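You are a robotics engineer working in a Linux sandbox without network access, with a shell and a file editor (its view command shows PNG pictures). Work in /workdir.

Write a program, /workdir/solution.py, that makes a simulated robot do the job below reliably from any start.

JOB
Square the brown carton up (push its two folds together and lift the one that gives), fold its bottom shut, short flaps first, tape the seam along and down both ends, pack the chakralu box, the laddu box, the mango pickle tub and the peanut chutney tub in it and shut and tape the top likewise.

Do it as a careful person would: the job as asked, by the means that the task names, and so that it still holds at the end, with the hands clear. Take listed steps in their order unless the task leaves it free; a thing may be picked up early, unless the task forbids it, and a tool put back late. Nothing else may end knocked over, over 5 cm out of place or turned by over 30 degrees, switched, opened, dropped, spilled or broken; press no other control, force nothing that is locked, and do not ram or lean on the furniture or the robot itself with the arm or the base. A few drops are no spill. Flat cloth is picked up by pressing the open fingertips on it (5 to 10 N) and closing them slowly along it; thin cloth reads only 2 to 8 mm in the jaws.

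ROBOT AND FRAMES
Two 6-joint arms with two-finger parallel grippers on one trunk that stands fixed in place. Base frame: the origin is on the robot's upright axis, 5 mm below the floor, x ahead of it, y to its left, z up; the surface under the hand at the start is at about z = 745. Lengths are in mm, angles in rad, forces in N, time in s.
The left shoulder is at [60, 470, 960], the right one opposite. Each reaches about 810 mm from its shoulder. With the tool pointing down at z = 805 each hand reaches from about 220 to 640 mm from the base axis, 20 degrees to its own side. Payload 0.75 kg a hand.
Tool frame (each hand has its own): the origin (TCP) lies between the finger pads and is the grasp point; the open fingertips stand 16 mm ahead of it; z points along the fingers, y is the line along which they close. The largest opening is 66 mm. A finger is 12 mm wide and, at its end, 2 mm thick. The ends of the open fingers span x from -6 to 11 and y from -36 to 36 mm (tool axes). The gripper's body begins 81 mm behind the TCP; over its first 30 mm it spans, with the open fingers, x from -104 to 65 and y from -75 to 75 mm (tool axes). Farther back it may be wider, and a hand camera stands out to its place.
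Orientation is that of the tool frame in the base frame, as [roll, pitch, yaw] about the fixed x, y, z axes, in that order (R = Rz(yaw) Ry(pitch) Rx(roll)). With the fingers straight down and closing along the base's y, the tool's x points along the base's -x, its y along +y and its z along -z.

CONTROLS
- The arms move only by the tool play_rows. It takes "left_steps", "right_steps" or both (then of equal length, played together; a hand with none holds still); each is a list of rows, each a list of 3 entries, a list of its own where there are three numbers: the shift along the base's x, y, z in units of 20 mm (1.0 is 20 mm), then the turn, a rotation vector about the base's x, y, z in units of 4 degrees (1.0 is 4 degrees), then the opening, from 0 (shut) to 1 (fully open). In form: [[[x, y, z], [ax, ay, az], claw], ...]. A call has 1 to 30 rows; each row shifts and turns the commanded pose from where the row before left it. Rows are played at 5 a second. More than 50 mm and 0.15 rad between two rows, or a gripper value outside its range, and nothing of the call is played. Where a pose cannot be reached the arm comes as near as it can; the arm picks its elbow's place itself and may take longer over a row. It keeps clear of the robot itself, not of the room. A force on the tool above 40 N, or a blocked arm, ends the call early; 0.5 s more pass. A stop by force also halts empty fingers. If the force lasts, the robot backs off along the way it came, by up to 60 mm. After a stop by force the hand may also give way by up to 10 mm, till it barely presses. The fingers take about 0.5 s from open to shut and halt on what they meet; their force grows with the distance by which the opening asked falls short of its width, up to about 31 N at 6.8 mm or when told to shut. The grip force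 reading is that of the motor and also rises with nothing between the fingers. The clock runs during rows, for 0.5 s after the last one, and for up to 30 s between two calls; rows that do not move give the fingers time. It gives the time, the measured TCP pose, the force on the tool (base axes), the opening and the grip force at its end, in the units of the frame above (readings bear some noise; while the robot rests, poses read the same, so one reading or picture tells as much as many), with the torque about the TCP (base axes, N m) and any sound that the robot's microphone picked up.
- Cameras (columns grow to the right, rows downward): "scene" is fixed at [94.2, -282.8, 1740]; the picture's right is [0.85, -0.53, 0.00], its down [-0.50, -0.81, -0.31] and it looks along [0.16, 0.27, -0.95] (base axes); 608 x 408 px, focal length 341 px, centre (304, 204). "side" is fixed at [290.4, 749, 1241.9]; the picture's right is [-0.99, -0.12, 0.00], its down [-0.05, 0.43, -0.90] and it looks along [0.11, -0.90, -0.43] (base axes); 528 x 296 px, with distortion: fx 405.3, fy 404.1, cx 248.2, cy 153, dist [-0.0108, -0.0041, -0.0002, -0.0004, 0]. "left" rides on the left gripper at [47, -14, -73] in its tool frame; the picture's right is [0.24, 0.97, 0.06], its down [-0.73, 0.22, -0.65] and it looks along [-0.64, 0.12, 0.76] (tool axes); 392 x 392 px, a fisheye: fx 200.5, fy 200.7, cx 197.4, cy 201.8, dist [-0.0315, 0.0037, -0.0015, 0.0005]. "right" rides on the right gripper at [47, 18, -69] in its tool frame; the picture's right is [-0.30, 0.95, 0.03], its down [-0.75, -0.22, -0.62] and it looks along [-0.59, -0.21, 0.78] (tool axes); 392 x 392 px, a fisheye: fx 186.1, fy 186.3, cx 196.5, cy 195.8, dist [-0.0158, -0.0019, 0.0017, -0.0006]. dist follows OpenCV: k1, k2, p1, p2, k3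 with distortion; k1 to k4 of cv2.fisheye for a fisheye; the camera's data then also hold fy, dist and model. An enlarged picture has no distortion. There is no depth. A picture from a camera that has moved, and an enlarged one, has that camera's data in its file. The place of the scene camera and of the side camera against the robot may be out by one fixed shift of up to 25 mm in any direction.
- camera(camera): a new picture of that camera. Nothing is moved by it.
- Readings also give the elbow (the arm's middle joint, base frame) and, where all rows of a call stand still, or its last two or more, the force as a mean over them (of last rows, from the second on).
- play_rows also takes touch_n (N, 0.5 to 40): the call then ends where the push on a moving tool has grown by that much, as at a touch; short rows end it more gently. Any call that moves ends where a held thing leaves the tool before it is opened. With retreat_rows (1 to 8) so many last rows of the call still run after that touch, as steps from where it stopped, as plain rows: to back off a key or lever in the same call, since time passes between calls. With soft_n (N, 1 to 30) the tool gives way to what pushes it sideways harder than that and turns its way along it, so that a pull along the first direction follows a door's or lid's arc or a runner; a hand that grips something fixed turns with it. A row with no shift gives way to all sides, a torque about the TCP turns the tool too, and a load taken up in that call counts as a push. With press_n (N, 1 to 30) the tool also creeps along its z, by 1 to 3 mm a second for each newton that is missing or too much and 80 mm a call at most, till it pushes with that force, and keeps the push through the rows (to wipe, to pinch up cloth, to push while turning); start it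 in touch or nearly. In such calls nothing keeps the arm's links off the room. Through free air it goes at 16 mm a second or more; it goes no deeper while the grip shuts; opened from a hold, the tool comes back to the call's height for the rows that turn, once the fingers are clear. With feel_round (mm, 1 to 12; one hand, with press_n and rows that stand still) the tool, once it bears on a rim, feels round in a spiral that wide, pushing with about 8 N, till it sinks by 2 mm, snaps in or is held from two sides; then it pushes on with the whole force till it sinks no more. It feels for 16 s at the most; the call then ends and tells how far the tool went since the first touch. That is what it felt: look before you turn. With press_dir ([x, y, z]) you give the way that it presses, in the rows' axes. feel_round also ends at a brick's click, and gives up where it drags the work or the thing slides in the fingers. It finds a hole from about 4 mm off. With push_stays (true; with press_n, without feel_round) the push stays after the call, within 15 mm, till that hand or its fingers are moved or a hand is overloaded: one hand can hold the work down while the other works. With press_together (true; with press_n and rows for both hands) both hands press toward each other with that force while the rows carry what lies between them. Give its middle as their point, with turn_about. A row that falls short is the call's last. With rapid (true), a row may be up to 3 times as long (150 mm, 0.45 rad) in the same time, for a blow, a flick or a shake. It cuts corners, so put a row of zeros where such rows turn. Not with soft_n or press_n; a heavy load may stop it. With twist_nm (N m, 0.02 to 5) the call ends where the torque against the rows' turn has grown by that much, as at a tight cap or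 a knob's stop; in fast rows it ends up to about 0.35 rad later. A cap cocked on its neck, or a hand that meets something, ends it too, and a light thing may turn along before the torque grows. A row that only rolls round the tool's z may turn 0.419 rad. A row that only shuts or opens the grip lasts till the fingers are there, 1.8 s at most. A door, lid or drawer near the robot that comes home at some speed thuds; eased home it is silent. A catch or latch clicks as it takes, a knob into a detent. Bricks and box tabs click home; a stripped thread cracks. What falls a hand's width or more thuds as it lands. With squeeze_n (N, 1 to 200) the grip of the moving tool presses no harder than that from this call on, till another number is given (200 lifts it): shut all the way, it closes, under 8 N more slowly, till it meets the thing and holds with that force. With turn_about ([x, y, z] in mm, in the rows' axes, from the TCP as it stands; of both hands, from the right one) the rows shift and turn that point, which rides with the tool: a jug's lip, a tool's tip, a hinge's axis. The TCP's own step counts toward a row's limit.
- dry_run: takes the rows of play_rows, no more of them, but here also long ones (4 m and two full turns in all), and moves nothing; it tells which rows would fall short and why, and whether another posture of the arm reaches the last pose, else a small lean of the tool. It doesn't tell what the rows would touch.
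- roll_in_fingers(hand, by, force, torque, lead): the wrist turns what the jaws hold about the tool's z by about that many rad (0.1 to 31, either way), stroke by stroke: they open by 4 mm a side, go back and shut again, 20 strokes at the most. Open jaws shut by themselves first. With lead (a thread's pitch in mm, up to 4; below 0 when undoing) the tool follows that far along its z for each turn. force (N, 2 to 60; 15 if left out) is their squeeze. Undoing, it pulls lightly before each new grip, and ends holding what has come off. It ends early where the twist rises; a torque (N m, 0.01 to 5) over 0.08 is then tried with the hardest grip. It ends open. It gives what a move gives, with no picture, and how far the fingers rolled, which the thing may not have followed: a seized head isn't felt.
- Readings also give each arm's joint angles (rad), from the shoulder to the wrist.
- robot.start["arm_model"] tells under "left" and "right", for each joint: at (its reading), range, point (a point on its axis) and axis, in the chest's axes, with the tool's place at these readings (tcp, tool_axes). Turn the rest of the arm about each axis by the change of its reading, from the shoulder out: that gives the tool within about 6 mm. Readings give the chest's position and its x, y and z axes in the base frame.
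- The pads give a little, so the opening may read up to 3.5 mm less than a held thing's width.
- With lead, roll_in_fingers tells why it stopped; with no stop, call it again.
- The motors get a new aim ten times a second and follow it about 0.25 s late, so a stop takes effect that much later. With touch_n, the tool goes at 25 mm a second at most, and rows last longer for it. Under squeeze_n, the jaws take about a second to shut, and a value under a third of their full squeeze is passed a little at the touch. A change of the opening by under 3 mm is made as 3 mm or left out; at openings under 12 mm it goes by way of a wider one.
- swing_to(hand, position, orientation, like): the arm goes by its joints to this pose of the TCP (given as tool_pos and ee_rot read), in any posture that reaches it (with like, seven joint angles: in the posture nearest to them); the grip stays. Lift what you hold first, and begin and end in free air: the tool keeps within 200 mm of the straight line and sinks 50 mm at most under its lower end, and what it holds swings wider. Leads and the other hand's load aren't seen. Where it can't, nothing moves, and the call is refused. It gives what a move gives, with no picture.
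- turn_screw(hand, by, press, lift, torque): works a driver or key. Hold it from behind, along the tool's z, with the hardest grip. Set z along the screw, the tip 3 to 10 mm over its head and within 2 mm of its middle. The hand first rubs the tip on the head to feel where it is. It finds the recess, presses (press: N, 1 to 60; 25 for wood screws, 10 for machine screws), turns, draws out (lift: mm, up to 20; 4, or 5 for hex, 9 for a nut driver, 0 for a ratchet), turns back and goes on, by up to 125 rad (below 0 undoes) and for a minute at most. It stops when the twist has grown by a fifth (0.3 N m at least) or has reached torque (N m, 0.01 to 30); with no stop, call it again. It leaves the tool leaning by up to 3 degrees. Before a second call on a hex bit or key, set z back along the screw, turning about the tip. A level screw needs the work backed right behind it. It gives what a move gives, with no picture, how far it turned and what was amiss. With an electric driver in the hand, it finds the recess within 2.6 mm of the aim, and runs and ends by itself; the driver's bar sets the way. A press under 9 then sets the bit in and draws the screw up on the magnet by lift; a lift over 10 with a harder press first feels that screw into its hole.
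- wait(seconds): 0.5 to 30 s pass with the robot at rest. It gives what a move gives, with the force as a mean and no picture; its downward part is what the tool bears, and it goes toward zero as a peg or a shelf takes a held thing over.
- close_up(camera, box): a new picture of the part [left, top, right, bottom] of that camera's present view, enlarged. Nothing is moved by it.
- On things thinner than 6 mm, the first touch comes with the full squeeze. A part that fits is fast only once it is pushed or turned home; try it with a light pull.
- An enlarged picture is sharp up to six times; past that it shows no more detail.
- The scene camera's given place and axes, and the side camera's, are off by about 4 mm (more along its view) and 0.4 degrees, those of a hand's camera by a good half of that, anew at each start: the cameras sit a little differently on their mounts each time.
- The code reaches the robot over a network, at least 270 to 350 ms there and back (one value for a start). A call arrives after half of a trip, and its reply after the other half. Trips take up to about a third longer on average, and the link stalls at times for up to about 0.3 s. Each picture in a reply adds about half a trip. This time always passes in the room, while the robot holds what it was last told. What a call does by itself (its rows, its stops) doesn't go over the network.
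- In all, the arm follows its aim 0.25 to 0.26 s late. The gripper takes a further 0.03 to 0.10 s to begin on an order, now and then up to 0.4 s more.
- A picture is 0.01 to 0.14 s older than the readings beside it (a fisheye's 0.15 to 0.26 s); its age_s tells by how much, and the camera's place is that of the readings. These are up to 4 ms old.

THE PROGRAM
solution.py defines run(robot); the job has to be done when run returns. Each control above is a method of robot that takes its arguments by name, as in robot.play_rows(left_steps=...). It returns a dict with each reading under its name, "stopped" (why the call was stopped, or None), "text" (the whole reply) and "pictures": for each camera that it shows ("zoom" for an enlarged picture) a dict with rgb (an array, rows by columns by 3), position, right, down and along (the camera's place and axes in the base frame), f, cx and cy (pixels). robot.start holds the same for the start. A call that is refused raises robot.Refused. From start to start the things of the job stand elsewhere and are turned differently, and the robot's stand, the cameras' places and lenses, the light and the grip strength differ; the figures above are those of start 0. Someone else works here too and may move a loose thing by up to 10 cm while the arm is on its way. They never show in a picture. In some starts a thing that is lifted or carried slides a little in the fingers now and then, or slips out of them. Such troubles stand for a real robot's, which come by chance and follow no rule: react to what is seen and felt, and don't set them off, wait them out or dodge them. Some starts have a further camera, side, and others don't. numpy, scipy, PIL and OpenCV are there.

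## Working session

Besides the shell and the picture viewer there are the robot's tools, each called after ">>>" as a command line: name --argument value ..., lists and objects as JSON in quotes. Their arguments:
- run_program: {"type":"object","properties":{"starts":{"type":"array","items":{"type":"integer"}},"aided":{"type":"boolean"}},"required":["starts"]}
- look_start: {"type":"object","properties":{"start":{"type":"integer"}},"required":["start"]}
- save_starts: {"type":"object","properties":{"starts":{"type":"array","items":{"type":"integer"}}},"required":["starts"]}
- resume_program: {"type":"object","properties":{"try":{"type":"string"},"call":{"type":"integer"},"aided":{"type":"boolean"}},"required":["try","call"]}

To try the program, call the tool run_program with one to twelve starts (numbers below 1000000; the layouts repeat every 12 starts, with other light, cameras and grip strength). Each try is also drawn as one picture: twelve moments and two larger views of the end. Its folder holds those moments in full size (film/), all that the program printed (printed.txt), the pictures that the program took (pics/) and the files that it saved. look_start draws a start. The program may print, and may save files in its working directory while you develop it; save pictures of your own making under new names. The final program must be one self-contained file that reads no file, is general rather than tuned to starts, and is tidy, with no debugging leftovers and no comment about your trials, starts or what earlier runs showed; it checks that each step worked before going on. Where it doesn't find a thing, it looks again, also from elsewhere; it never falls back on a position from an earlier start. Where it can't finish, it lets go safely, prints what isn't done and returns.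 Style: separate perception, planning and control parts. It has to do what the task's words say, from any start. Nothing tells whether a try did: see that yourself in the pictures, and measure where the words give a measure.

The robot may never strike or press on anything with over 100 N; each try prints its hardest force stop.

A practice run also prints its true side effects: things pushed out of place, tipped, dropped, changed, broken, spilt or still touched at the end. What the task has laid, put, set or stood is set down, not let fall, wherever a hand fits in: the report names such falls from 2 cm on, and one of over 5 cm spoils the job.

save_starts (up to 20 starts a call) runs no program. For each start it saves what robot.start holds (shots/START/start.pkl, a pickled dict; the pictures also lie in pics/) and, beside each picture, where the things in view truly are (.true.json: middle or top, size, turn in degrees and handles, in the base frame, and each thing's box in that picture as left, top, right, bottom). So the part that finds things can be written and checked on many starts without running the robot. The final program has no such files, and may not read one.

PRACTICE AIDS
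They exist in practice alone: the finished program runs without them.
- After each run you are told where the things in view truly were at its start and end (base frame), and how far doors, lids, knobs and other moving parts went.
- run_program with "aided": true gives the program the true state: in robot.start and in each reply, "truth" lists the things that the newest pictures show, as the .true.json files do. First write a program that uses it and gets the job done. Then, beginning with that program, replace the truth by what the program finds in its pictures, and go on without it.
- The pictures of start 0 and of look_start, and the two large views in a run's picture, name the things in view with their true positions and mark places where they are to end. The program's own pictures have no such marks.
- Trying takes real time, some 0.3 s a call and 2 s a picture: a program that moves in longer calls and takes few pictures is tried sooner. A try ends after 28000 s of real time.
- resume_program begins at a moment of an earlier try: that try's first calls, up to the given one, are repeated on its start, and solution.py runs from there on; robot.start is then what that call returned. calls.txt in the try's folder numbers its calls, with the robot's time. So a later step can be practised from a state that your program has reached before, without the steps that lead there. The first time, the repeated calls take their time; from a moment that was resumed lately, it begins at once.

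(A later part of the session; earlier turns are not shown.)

>>> resume_program --try "055_start11" --call 94 --aided true

```text
start 11: the program ran to its end; ended at 315 s after 3 calls; force stops 0; side effects: parcel gun is still touched; picture: runs/057_start11/film.png
truly, at the start (base frame, mm): brown carton middle [446.0, 51.0, 744.0], turned -79.0 degrees; chakralu box middle [569.0, 262.0, 762.0], turned -157.0 degrees; brown carton inside top [402.0, 43.0, 820.0], turned -79.0 degrees; laddu box middle [435.0, 315.0, 760.0], turned -155.0 degrees; mango pickle tub middle [531.0, -264.0, 761.0], turned -56.0 degrees; peanut chutney tub middle [350.0, -313.0, 761.0], turned -83.0 degrees; brown carton back bottom flap middle [386.0, -113.0, 753.0], turned to 0.0 degrees (shut 90.0, open 0.0); brown carton back wall middle [474.0, -96.0, 753.0], turned to 178.0 degrees (shut 90.0, open 0.0); brown carton left bottom flap middle [356.0, 70.0, 750.0], turned to 0.0 degrees (shut 90.0, open 0.0); brown carton front bottom flap middle [359.0, 35.0, 744.0], turned to 0.0 degrees (shut 90.0, open 0.0); brown carton left wall middle [440.0, 85.0, 750.0], turned to 2.0 degrees (shut 90.0, open 0.0); brown carton back top flap middle [561.0, -80.0, 753.0], turned to 0.0 degrees (shut 90.0, open 0.0); brown carton left top flap middle [523.0, 101.0, 750.0], turned to 0.0 degrees (shut 90.0, open 0.0); brown carton front top flap middle [533.0, 67.0, 744.0], turned to 0.0 degrees (shut 90.0, open 0.0); red tape gun middle [482.0, -432.0, 771.0], turned -3.0 degrees
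truly, at the end (base frame, mm): brown carton middle [346.0, -97.0, 868.0], turned -59.0 degrees; chakralu box middle [569.0, 262.0, 762.0], turned -157.0 degrees; brown carton inside top [411.0, -57.0, 913.0], turned -59.0 degrees; laddu box middle [435.0, 315.0, 760.0], turned -155.0 degrees; mango pickle tub middle [534.0, -264.0, 761.0], turned -56.0 degrees; peanut chutney tub middle [350.0, -313.0, 761.0], turned -83.0 degrees; red tape gun middle [616.0, -413.0, 1003.0], turned -132.0 degrees; brown carton right wall middle [470.0, -153.0, 868.0], turned to 90.0 degrees (shut 90.0, open 0.0); brown carton right bottom flap middle [449.0, -120.0, 917.0], turned to 87.3 degrees (shut 90.0, open 0.0); brown carton back bottom flap middle [451.0, -33.0, 943.0], turned to 51.9 degrees (shut 90.0, open 0.0); brown carton front bottom flap middle [372.0, -81.0, 942.0], turned to 52.9 degrees (shut 90.0, open 0.0); brown carton back wall middle [477.0, -17.0, 868.0], turned to 90.0 degrees (shut 90.0, open 0.0); brown carton left wall middle [353.0, 38.0, 868.0], turned to 90.0 degrees (shut 90.0, open 0.0)
truly, parts that move: brown carton back bottom flap turns from 90 (shut) to 0 (open) degrees: 0 at the start, 0 to 51.9 on the way, 51.9 at the end; brown carton back wall turns from 90 (shut) to 0 (open) degrees: 178 at the start, 90 to 178 on the way, 90 at the end; brown carton left bottom flap turns from 90 (shut) to 0 (open) degrees: 0 at the start, 0 to 0 on the way, 0 at the end; brown carton front bottom flap turns from 90 (shut) to 0 (open) degrees: 0 at the start, 0 to 52.9 on the way, 52.9 at the end; brown carton left wall turns from 90 (shut) to 0 (open) degrees: 2 at the start, 2 to 90 on the way, 90 at the end; brown carton back top flap turns from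 90 (shut) to 0 (open) degrees: 0 at the start, 0 to 0 on the way, 0 at the end; brown carton left top flap turns from 90 (shut) to 0 (open) degrees: 0 at the start, 0 to 0 on the way, 0 at the end; brown carton front top flap turns from 90 (shut) to 0 (open) degrees: 0 at the start, 0 to 0 on the way, 0 at the end
```

```bash
cd /workdir && cat $(ls -dt runs/* | head -1)/log.txt
```

```text
311.4 21.8
```

```bash
cd /workdir; ls; ls src; wc -l src/*.py
```

```text
__pycache__
cal.pkl
cal1.py
cal2.py
fake.py
fr.py
go.sh
last.sh
mk.sh
mont.py
ol.py
old
pics
runs
shots
solution.py
src
start0
tl.py
tr.py
v
cam.py
ctl.py
dev.py
e1.py
e_chain.py
e_gun.py
e_long.py
e_out.py
e_shift.py
e_short.py
e_sq.py
e_t1.py
e_tape1.py
e_tape2.py
eg.py
job.py
kin.py
model.py
plan.py
rig0.py
things.py
truth.py
   47 src/cam.py
  186 src/ctl.py
   90 src/dev.py
    6 src/e1.py
    8 src/e_chain.py
   35 src/e_gun.py
   41 src/e_long.py
   19 src/e_out.py
   15 src/e_shift.py
   21 src/e_short.py
   33 src/e_sq.py
   24 src/e_t1.py
   13 src/e_tape1.py
   24 src/e_tape2.py
   15 src/eg.py
  241 src/job.py
  133 src/kin.py
   59 src/model.py
  143 src/plan.py
   80 src/rig0.py
   73 src/things.py
   28 src/truth.py
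 1334 total
```

```bash
cd /workdir; cat src/job.py
```

```text
def sin(deg):
    return math.sin(math.radians(deg))


def cos(deg):
    return math.cos(math.radians(deg))


def options(*choices):
    """Every combination of the choices; a later value of a choice costs a little more."""
    return {tuple(v for _, v in picks): 0.7 * sum(k for k, _ in picks) for picks in itertools.product(*map(enumerate, choices))}


def beside_flap(hinge, angle, radius, off):
    """Distance from the carton's middle, and height, of a point that far up a flap and that far off its outer side."""
    return hinge[0] - radius * sin(angle) + off * cos(angle), hinge[1] + radius * cos(angle) + off * sin(angle)


END_HINGE, SIDE_HINGE = (LENGTH / 2 + CARD / 2, SHORT_HINGE), (WIDTH / 2 + CARD / 2, LONG_HINGE)
END, SIDE = LENGTH / 2 + CARD, WIDTH / 2 + CARD
X = vec(1, 0, 0)


class Job:
    def __init__(self, rig, eyes):
        self.rig, self.eyes, self.room = rig, eyes, rig.room
        self.left, self.right = rig.hands

    def look(self, expect=None):
        self.carton = self.eyes.carton(expect or self.carton)
        self.room.things['carton'] = self.carton.solids()
        return self.carton

    def carry(self, place, yaw, rolls, spot):
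        """Takes the carton between both hands' fingertips, rolls it about its length and sets it down at the place."""
        rig, start = self.rig, self.carton
        panels = carton_panels(start.skew, start.flaps)
        index, places, _ = edge_samples(panels[2], 25)
        rim = panels[0][index] + np.einsum('nij,nj->ni', panels[1][index], places)
        lying = rot(UP, -start.yaw) @ start.axes
        others = join(*[b for name, b in self.room.things.items() if name not in ('carton', 'table')])

        def way(roll, lift):
            frames = [start]
            for t in np.linspace(0, 1, 3 + abs(roll) // 10):
                axes = rot(UP, start.yaw + (yaw - start.yaw) * t * t) @ rot(X, roll * t) @ lying
                xy = start.origin[:2] + (place - start.origin[:2]) * min(1.0, 2 * t)
                frames.append(Frame((*xy, self.table + lift - (rim @ axes[2]).min()), axes))
            return frames + [frames[-1].shifted(-lift * UP)]

        def clasp(hand, frame, gap, pair, down, away):
            side = -hand.arm.side
            closing = frame.axes @ vec(0, cos(pair), sin(pair))
            pointing = away * np.cross(UP, frame.axes[:, 0]) - down * UP
            across = np.cross(closing, frame.axes[:, 0])
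            R = tool_axes(-side * frame.axes[:, 0] + across * np.clip(pointing @ across, -0.3, 0.3), closing)
            corner = vec(np.clip(-30 * side * R[:, 0] @ frame.axes[:, 0], -6, 6), 0, 16)
            return frame.point((side * (END + gap), *spot)) - R @ corner, R, 1.0

        for roll in rolls:
            frames = max((way(roll, lift) for lift in (20, 45, 70)), key=lambda fs: min(10, min(box_distance(f.point(rim), others).min() for f in fs[1:-1])))
            try:
                plans = {}
                for hand in rig.hands:
                    def build(*how):
                        return [clasp(hand, start, 22, *how)] + [clasp(hand, f, -10, *how) for f in frames] + [clasp(hand, frames[-1], 20, *how)]
                    plans[hand] = self.room.choose(hand, build, options((0, 180, 20, 200, -20, 160), (0.2, 0.3, 0.0), (0.2, 0.0, 0.3)))
                break
            except Failed:
                if roll == rolls[-1]:
                    raise
        rig.jaws({h: clasp(h, start, 0, *how)[2] for h, (how, _) in plans.items()})
        for hand, (_, path) in plans.items():
            rig.travel(hand, path[0])
        rig.move({h: clasp(h, start, -10, *how) for h, (how, _) in plans.items()}, speed=30)
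        rig.trace({h: [clasp(h, f, -10, *how) for f in frames[1:]] for h, (how, _) in plans.items()}, speed=50, turn=20)
        rig.move({h: clasp(h, frames[-1], 20, *how) for h, (how, _) in plans.items()}, speed=30)
        over = abs(roll) == 180
        self.look(Carton(frames[-1].origin, rot(UP, yaw), 90.0, start.flaps[::-1] if over else start.flaps))

    def fold_short_flaps(self):
        """Folds both short flaps right in and holds them there till they have lost their spring."""
        rig, top = self.rig, self.carton.upright()
        first = min(0.0, *self.carton.flaps[0, 1::2])

        def at(hand, angle, off, sign, sway):
            side, lean = -hand.arm.side, np.interp(angle, [-80, 0, 135], [60, 42, 20])
            u, z = beside_flap(END_HINGE, angle, np.interp(angle, [-80, 0, 135], [52, 38, 33]), 3.8 + off)
            return top.tool((side * u, 0, z), (-side * sin(lean), sway, -cos(lean)), (sign, 0, 0))

        def fold(hand, *how):
            p, R, grip = at(hand, first, 8, *how)
            outside = p - hand.arm.side * top.axes[:, 0] * (8 - 35 * sin(first)), R, grip
            return [outside] + [at(hand, a, -4 * (a > 100), *how) for a in np.linspace(first, 135, 13)]

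        how = {h: rig.begin(h, lambda *o: fold(h, *o), options((1, -1), (0, 0.15, -0.15, 0.3, -0.3))) for h in rig.hands}
        rig.trace({h: fold(h, *how[h])[1:] for h in how}, speed=30)
        rig.wait(25)
        self.look()
        rig.trace({h: [at(h, a, off, *how[h]) for a, off in ((120, 0), (105, 0), (90, 0), (60, 0), (60, 25))] for h in how}, speed=30)
        self.look()

    def fold_far_flap(self):
        """The right hand wedges the short flaps down and holds the carton by them; the left one folds the far flap."""
        rig, top = self.rig, self.carton.upright()

        def push(angle, off, sign, sway):
            v, z = beside_flap(SIDE_HINGE, angle, 62, 4.8 + off)
            return top.tool((-80, v, z), (0.8, np.interp(angle, [0, 60], [-0.25, 0]) + sway, -0.6), (0, sign, 0))

        def wedge(z, grip=0.9):
            return top.tool((0, -29, z), (0, 0.1, -1), (1, 0, 0), grip)

        how = rig.begin(self.left, lambda *o: [push(0, 15, *o)] + [push(a, 0, *o) for a in range(0, 91, 15)], options((1, -1), (0, -0.15, -0.3)))
        rig.begin(self.right, lambda: [wedge(110), wedge(24)], {(): 0})
        rig.move({self.right: wedge(60)}, speed=50); show(rig, 'wedge', self.right)
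        for z in (44, 32, 21):
            rig.move({self.right: wedge(z)}, speed=15); show(rig, 'wedge', self.right); self.look()
        rig.jaws({self.right: 1.0}); show(rig, 'wedge', self.right); self.look()
        if self.carton.flaps[0, 1::2].min() < 85: raise Failed('wedge')
        rig.trace({self.left: [push(a, 0, *how) for a in range(0, 41, 10)]}, speed=12); show(rig); self.look()
        rig.trace({self.left: [push(a, 0, *how) for a in range(50, 91, 10)] + [push(90, -15, *how)]}, speed=12); show(rig); self.look()
        rig.jaws({self.right: 0.4})
        rig.move({self.right: wedge(150, 0.4)})
        rig.wait(15)
        rig.trace({self.left: [push(a, 0, *how) for a in (90, 75, 60, 45)] + [push(45, 20, *how)]}, speed=40)
        self.look()

    def fold_near_flap(self):
        """The left hand braces the far wall; the right one folds the near flap."""
        rig, top = self.rig, self.carton.upright()

        def push(angle, off, sign, u):
            v, z = beside_flap(SIDE_HINGE, angle, np.interp(angle, [10, 45], [35, 62]), 6.8 + off)
            return top.tool((u, -v, z), (0, 0.6, -0.8), (sign, 0, 0), 1.0)

        def brace(gap, sign, sway):
            return top.tool((-50, SIDE + 1 + gap, 43), (0.72, sway, -0.55), (0, sign, 0))

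        how = rig.begin(self.right, lambda *o: [push(0, 15, *o)] + [push(a, 0, *o) for a in range(0, 91, 15)], options((1, -1), (-50,)))
        held = rig.begin(self.left, lambda *o: [brace(20, *o), brace(-1, *o)], options((1, -1), (-0.45, -0.35)))
        rig.move({self.left: brace(0, *held), self.right: push(0, 0, *how)}, speed=30)
        gap = 0.0
        for angle, off in [(a, 0) for a in range(10, 91, 10)] + [(90, -15)]:
            gap = np.clip(gap - (self.left.pose[0] - brace(0, *held)[0]) @ top.axes[:, 1], -25, 3)
            rig.move({self.right: push(angle, off, *how), self.left: brace(gap, *held)}, speed=8)
        rig.wait(15)
        rig.trace({self.right: [push(a, 0, *how) for a in (90, 75, 60, 45)] + [push(45, 25, *how)], self.left: [brace(20, *held)]}, speed=30)
        self.look()

    def take_gun(self):
        """Grips the gun's handle from above and rolls the gun upright on the table before lifting it."""
        rig, hand = self.rig, self.right
        gun = self.gun = self.eyes.gun()
        self.room.things['gun'] = gun.solids()
        grasp = gun.point(Gun.GRIP)
        cargo = Gun.balls()
        cargo[:, :3] = (cargo[:, :3] - Gun.GRIP) @ Gun.HELD

        def build(sign, skew, turn, ahead, across):
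            poses = [(grasp + z * UP, gun.axes @ rot(UP, skew) @ Gun.HELD, 0.7) for z in (60, 0)]
            for roll in range(10, 91, 10):
                t = roll / 90
                axes = gun.axes @ rot(UP, skew + turn * t) @ rot((0, 1, 0), 20 * sin(roll)) @ rot(X, sign * roll)
                height = self.table - ((Gun.feet() - Gun.GRIP) @ axes[2]).min() + 3 * max(0, roll - 70)
                poses.append((vec(grasp[0] + ahead * t, grasp[1] + across * t, height), axes @ Gun.HELD, 0.0))
            return poses

        def judge(path):
            bare = self.room.clearance(hand, path, ('gun',)).min() + 8
            hand.cargo = cargo
            laden = self.room.clearance(hand, path, ('gun', 'table')).min()
            hand.cargo = cargo[:0]
            return min(bare, laden)

        how = rig.begin(hand, build, options((1, -1), (0, 14, -14), (0, 30, -30), (0, -60, 60, -120), (0, -60, 60)), judge=judge)
        self.gun_way = poses = build(*how)
        rig.move({hand: poses[1]}, speed=60)
        rig.jaws({hand: 0.0}); show(rig, 'shut', hand)
        hand.load = (Gun.MASS - Gun.GRIP) @ Gun.HELD, 0.6 * Gun.WEIGHT
        rig.trace({hand: poses[2:]}, speed=60, turn=20)
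        hand.load, hand.cargo, hand.level = (hand.load[0], Gun.WEIGHT), cargo, True
        del self.room.things['gun']
        self.gun_lifted = hand.aim

    def lay_gun_down(self):
        rig, hand, poses = self.rig, self.right, self.gun_way
        rig.travel(hand, self.gun_lifted)
        hand.load, hand.cargo, hand.level = (hand.load[0], 0.6 * Gun.WEIGHT), hand.cargo[:0], False
        rig.trace({hand: [(p, R) for p, R, _ in poses[:0:-1]]}, speed=60, turn=20)
        hand.load = np.zeros(3), 0.0
        rig.jaws({hand: 0.7})
        rig.move({hand: poses[0]}, speed=60)
        self.gun = self.eyes.gun()
        self.room.things['gun'] = self.gun.solids()

    def tape(self):
        rig, top, L, R = self.rig, self.carton.upright(), self.left, self.right
        held = rot((0, 1, 0), -2.2) @ Gun.HELD
        track = [(155, 8, 130, 0, 0), (END + 12, 8, 130, 0, 0), (END + 12, 8, 130, 0, 5), (END + 12, 26, 130, 0, 5)]
        track += [(109 + 16.5 * cos(a), 48 + 16.5 * sin(a), 130 - a / 5, a, 5) for a in (0, 30, 60, 90)]
        track += [(u, 64.3, np.interp(u, [-109, 109], [50, 112]), 90, np.interp(abs(u), [40, 109], [7, 5])) for u in np.linspace(87, -87, 9)]
        track += [(-109 + 16.5 * cos(a), 48 + 16.5 * sin(a), 68 - a / 5, a, 5) for a in (90, 120, 150, 180)]
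        track += [(-END - 12, 26, 32, 180, 5), (-END - 12, 8, 32, 180, 5), (-END - 12, 8, 36, 180, 0), (-150, 15, 48, 0, 0), (-150, 100, 65, 0, 0)]

        def build():
            poses, q = [], vec(0.5, 0, 2, 0, -0.8, 0)
            for u, z, pitch, slope, press in track:
                roller, force = top.point((u, -2, z)), top.axes @ vec(cos(slope), 0, sin(slope)) * press
                axes = top.axes @ rot((0, 1, 0), pitch) @ rot(X, 90)
                p, A = roller + axes @ (Gun.GRIP - Gun.ROLLER), axes @ held
                q = R.solve(p, A @ rot(UP, -3e-3 * np.cross(roller - p, force) @ A[:, 2]), q)
                poses.append((*R.place(R.against(q, roller, force)), 0.0))
            return poses

        def hold(z, grip, sign):
            return top.tool((-75, 0, z), (0.85, -0.3, -0.43), (0.33 * sign, 0.94 * sign, 0), grip)

        def pin(z, sign):
            return top.tool((-30, 28, z), (0.35, -0.65, -0.67), (0.88 * sign, 0.47 * sign, 0))

        def go(a, b):
            for k in range(a, b):
                rig.move({R: poses[k]}, speed=20, turn=12)
                q, A = R.pose; log(rig.robot.n, np.round(track[k]), top.local(q + A @ held.T @ (Gun.ROLLER - Gun.GRIP)), top.axes.T @ R.force, 'M %.2f' % (rig.last['right_moment'] @ A[:, 2]), R.width)

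        poses = build()
        rig.begin(R, build, {(): 0})
        sign, = rig.begin(L, lambda s: [hold(115, 0.8, s), hold(50, 0.5, s), hold(80, 0.5, s), pin(75, s), pin(50, s)], options((1, -1)))
        self.look(); mark(self, 'gun')
        rig.trace({L: [hold(80, 0.8, sign), hold(60, 0.6, sign), hold(8, 0.5, sign)]}, speed=30); show(rig, '', L)
        go(1, 11)
        self.look()
        away = hold(90, 0.0, sign)
        rig.move({L: hold(90, 0.5, sign)}, speed=30); rig.move({L: (away[0] + 110 * top.axes[:, 1], pin(0, sign)[1], 0.0)})
        self.look(); mark(self, 'half')
        go(11, 18)
        rig.move({L: pin(75, sign)}); rig.move({L: pin(8, sign)}, speed=30); show(rig, '', L)
        self.look(); mark(self, 'pin')
        go(18, len(track))
        rig.move({L: pin(100, sign)}); self.eyes.carton(self.carton, 'side'); self.look()
```

```bash
cd /workdir; cat src/ctl.py src/things.py
```

```text
class Failed(Exception):
    pass


class Hand:
    """One arm: its calibration, the aim in true joint angles, and the pose that the robot was last given."""
    FRICTION = np.radians([0.17, 0.48, 0.42, 0.16, 0.29, 0.18])
    FRICTION_PER_NM = np.radians([0.0, 0.093, 0.0, 0.1, 0.0, 0.0])
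    SAG_PER_NM = np.radians([0.0, 0.175, 0.125, 0.52, 0.25, 0.9])
    GIVE_PER_NM = np.radians([0.45, 0.55, 0.42, 1.7, 0.9, 3.0])

    def __init__(self, name, reply):
        self.name = name
        self.arm = Arm(name)
        self.offset = np.zeros(6)
        self.base = np.zeros(3)
        self.lens = np.zeros(6)
        self.load = np.zeros(3), 0.0
        self.cargo = np.zeros((0, 4))
        self.level = False
        self.read(reply)
        self.aim = self.joints.copy()
        self.told = self.arm.fk(self.joints - 0.77 * self.SAG_PER_NM * self.arm.gravity(self.joints))
        self.grip = min(1.0, self.width / 66.0)
        self.slack = np.zeros(6)
        self.bias = np.zeros(6)

    def read(self, reply):
        self.joints = joints_of(reply, self.name)
        fine = self.arm.ik(*pose_of(reply, self.name), self.joints)
        if fine is not None and np.abs(fine - self.joints).max() < 0.01:
            self.joints = fine
        self.width = reply[self.name + '_gripper_width']
        self.force = np.array(reply.get(self.name + '_mean force', reply[self.name + '_ft_force']), float)

    def place(self, q):
        p, R = self.arm.fk(q)
        return p + self.base, R

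    def solve(self, p, R, near=None):
        q = self.arm.ik(p - self.base, R, self.aim if near is None else near)
        return None if q is None or self.arm.margin(q - self.offset) < 0.03 else q

    @property
    def pose(self):
        return self.place(self.joints + self.offset)

    @property
    def goal(self):
        return self.place(self.aim)

    def against(self, q, point, force):
        """Joint angles to aim at, so that the arm stands at q while this force acts on it at the point."""
        _, _, points, axes = self.arm.chain(q)
        return q - self.GIVE_PER_NM * (np.cross(point - self.base - points, force / 1000) * axes).sum(1)

    def command(self, q):
        self.slack = np.clip(self.slack + (q - self.aim) / math.radians(0.12), -1, 1)
        self.aim = q
        own, carried = self.arm.gravity(q), self.arm.carrying(q, *self.load)
        friction = self.FRICTION + self.FRICTION_PER_NM * np.abs(own + carried)
        return self.arm.fk(q - self.offset + friction * self.slack - self.SAG_PER_NM * own - self.GIVE_PER_NM * carried - self.bias)


class Rig:
    def __init__(self, robot):
        self.robot = robot
        self.left, self.right = self.hands = [Hand(h, robot.start) for h in HANDS]
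        self.room = Room(self.hands)

    def read(self, reply):
        self.last = reply
        for hand in self.hands:
            hand.read(reply)

    def wait(self, seconds=0.5):
        self.read(self.robot.wait(seconds=seconds))

    def play(self, paths, **options):
        """Plays lists of (true joint angles, grip), one list a hand. True if it ran to its end."""
        count = max(len(path) for path in paths.values())
        rows = {hand: [] for hand in paths}
        for i in range(count):
            steps = {}
            for hand, path in paths.items():
                q, hand.grip = path[min(i, len(path) - 1)]
                p, R = hand.command(q)
                steps[hand] = p - hand.told[0], rotvec(R @ hand.told[1].T)
                hand.told = p, R
            parts = max(1, math.ceil(max(max(np.linalg.norm(d) / 48, np.linalg.norm(w) / 0.145) for d, w in steps.values())))
            for hand, (d, w) in steps.items():
                rows[hand] += [[(d / 20 / parts).tolist(), (np.degrees(w) / 4 / parts).tolist(), float(hand.grip)]] * parts
        total = len(next(iter(rows.values())))
        size = math.ceil(total / math.ceil(total / 30))
        for i in range(0, total, size):
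            self.read(self.robot.play_rows(**{hand.name + '_steps': r[i:i + size] for hand, r in rows.items()}, **options))
            if self.last['stopped'] or 'out of reach' in self.last['text']:
                for hand in paths:
                    hand.told = pose_of(self.last, hand.name)
                    hand.aim = hand.joints + hand.offset
                return False
        return True

    def trace(self, ways, speed=120.0, turn=30.0, **options):
        """Moves the tools on straight lines through way points (place, axes[, grip]); the hands pass their points together."""
        paths = {hand: [] for hand in ways}
        state = {hand: (*hand.goal, hand.grip, hand.aim) for hand in ways}
        for i in range(max(len(w) for w in ways.values())):
            ends = {hand: w[min(i, len(w) - 1)] for hand, w in ways.items()}
            n = max(max(np.linalg.norm(e[0] - state[h][0]) / speed, np.degrees(np.linalg.norm(rotvec(e[1] @ state[h][1].T))) / turn) for h, e in ends.items())
            n = max(1, math.ceil(5 * n - 0.01))
            for hand, end in ends.items():
                p, R, grip, q = state[hand]
                grip = end[2] if len(end) > 2 else grip
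                w = rotvec(end[1] @ R.T)
                for k in range(1, n + 1):
                    q = hand.solve(p + (end[0] - p) * k / n, from_rotvec(w * k / n) @ R, q)
                    if q is None:
                        raise Failed('the %s hand cannot reach %s' % (hand.name, np.round(end[0])))
                    paths[hand].append((q, grip))
                state[hand] = end[0], end[1], grip, q
        return self.play(paths, **options)

    def move(self, goals, **options):
        return self.trace({hand: [g] for hand, g in goals.items()}, **options)

    def swing(self, goals, rate=6.0):
        """Moves by the joints to the given joint angles."""
        n = max(2, math.ceil(max(np.degrees(np.abs(q - hand.aim) * vec(1.8, 1.8, 1.4, 1, 1, 1)).max() for hand, q in goals.items()) / rate))
        return self.play({hand: [(hand.aim + (q - hand.aim) * k / n, hand.grip) for k in range(1, n + 1)] for hand, q in goals.items()})

    def travel(self, hand, goal, rate=6.0):
        """Takes one arm to the given joint angles by a free way."""
        path, last = [], hand.aim
        for q in self.room.route(hand, goal):
            n = max(2, math.ceil(np.degrees(np.abs(q - last) * vec(1.8, 1.8, 1.4, 1, 1, 1)).max() / rate))
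            path += [last + (q - last) * k / n for k in range(1, n + 1)]
            last = q
        while path:
            straight = [abs(q[4]) < 0.2 or q[2] < 0.4 for q in path]
            n = next((k for k, s in enumerate(straight) if s != straight[0]), len(path))
            if straight[0]:
                n = min(n + 1, len(path))
                done = self.leap(hand, path[n - 1])
            else:
                done = self.play({hand: [(q, hand.grip) for q in path[:n]]})
            if not done or np.abs(hand.joints + hand.offset - path[n - 1]).max() > 0.3:
                raise Failed('the %s arm was stopped on its way' % hand.name)
            path = path[n:]

    def leap(self, hand, q):
        """Passes a straight wrist or elbow, where rows would not tell the joints which way to go."""
        p, R = hand.command(q)
        self.read(self.robot.swing_to(hand=hand.name, position=p.tolist(), orientation=Rotation.from_matrix(R).as_euler('xyz').tolist(), like=np.insert(q - hand.offset, 2, 0.0).tolist()))
        hand.told = p, R
        return not self.last['stopped']

    def begin(self, hand, build, options, **how):
        """Picks the best of the options, goes to the first of its poses and returns it."""
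        option, path = self.room.choose(hand, build, options, **how)
        grip = build(*option)[0][2]
        if grip != hand.grip:
            self.jaws({hand: grip})
        self.travel(hand, path[0])
        return option

    def park(self, hand):
        self.travel(hand, np.radians([10, -25, 110, 0, 75, 0]))

    def arrive(self, goals, within=1.0, tries=3, **options):
        """In free air: moves to the goals, and makes the same move again, corrected, till the tools do get there."""
        start = {hand: hand.goal for hand in goals}
        self.move(goals, **options)
        for _ in range(tries - 1):
            off = [h for h in goals if np.linalg.norm(h.pose[0] - h.goal[0]) > within]
            if not off:
                return
            for hand in off:
                hand.bias = hand.bias + np.clip(hand.joints + hand.offset - hand.aim, -0.03, 0.03)
            self.trace({hand: [start[hand], start[hand], goals[hand]] for hand in off}, **options)

    def jaws(self, grips, **options):
        return self.play({hand: [(hand.aim, g)] * 3 for hand, g in grips.items()}, **options)


DOWN = tool_axes((0, 0, -1), (0, 1, 0))
class Frame:
    """A place with three axes."""
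    TIP = vec(2.5, 0, 16)

    def __init__(self, origin, axes):
        self.origin, self.axes = np.asarray(origin, float), np.asarray(axes, float)

    @property
    def yaw(self):
        return math.degrees(math.atan2(self.axes[1, 0], self.axes[0, 0]))

    def point(self, p):
        return self.origin + np.asarray(p, float) @ self.axes.T

    def local(self, p):
        return (p - self.origin) @ self.axes

    def shifted(self, by):
        return Frame(self.origin + by, self.axes)

    def boxes(self, boxes):
        return self.point(boxes[0]), self.axes @ boxes[1], boxes[2]

    def tool(self, tip, pointing, closing, grip=0.0):
        """The tool's pose with the middle of its fingertips at this place of the frame."""
        R = self.axes @ tool_axes(pointing, closing)
        return self.point(tip) - R @ self.TIP, R, grip


class Carton(Frame):
    def __init__(self, origin, axes, skew=90.0, flaps=((0,) * 4,) * 2):
        super().__init__(origin, axes)
        self.skew, self.flaps = skew, np.array(flaps, float)

    def solids(self):
        return self.boxes(carton_panels(self.skew, self.flaps))

    def upright(self):
        return Frame(self.origin, rot(UP, self.yaw))


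class Good(Frame):
    """A box or a tub; its x runs along a box's length."""

    def __init__(self, origin, yaw, size, is_round):
        super().__init__(origin, rot(UP, yaw))
        self.size, self.is_round = np.asarray(size, float), is_round

    def solids(self):
        return box(self.origin, self.axes, self.size / 2)


class Gun(Frame):
    """The tape gun: x towards its nose, z up as it lies."""
    GRIP, ROLLER, ROLL, MASS = vec(-56, -17.5, -8), vec(141.5, -50.5, 2), vec(37, 8.5, 0), vec(20, 0, -3)
    HELD = tool_axes((0, 0, -1), (0, -1, 0))
    HALF_HEIGHT, WEIGHT = 29.0, 2.5

    @classmethod
    def balls(cls):
        handle = [(x, -17.5, 0, 19) for x in (-140, -115, -90, -65, -40)]
        roll = [(*(cls.ROLL + rot(UP, a) @ vec(28, 0, 0)), 33) for a in range(0, 360, 60)]
        nose = [(x, y, z, r) for x, y, r in ((141.5, -50.5, 13), (122, -38, 16), (100, -26, 20)) for z in (-16, 0, 16)]
        return np.array(handle + roll + nose, float)

    @classmethod
    def feet(cls):
        """The points on which it can rest."""
        return np.array([c * vec(1, 1, 0) + rot(UP, a) @ vec(r, 0, z) for c, r, z in ((cls.ROLLER, 12, -29), (cls.ROLL, 54, -26)) for a in range(0, 360, 20)])

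    def solids(self):
        parts = [((-85, -17.5, 0), 0, (68, 11, 17)), (self.ROLL, 0, (50, 50, 29)), (self.ROLL, 45, (45, 45, 29)), ((118, -36, 0), -32, (42, 18, 29))]
        return self.boxes(join(*[box(c, rot(UP, a), h) for c, a, h in parts]))
```

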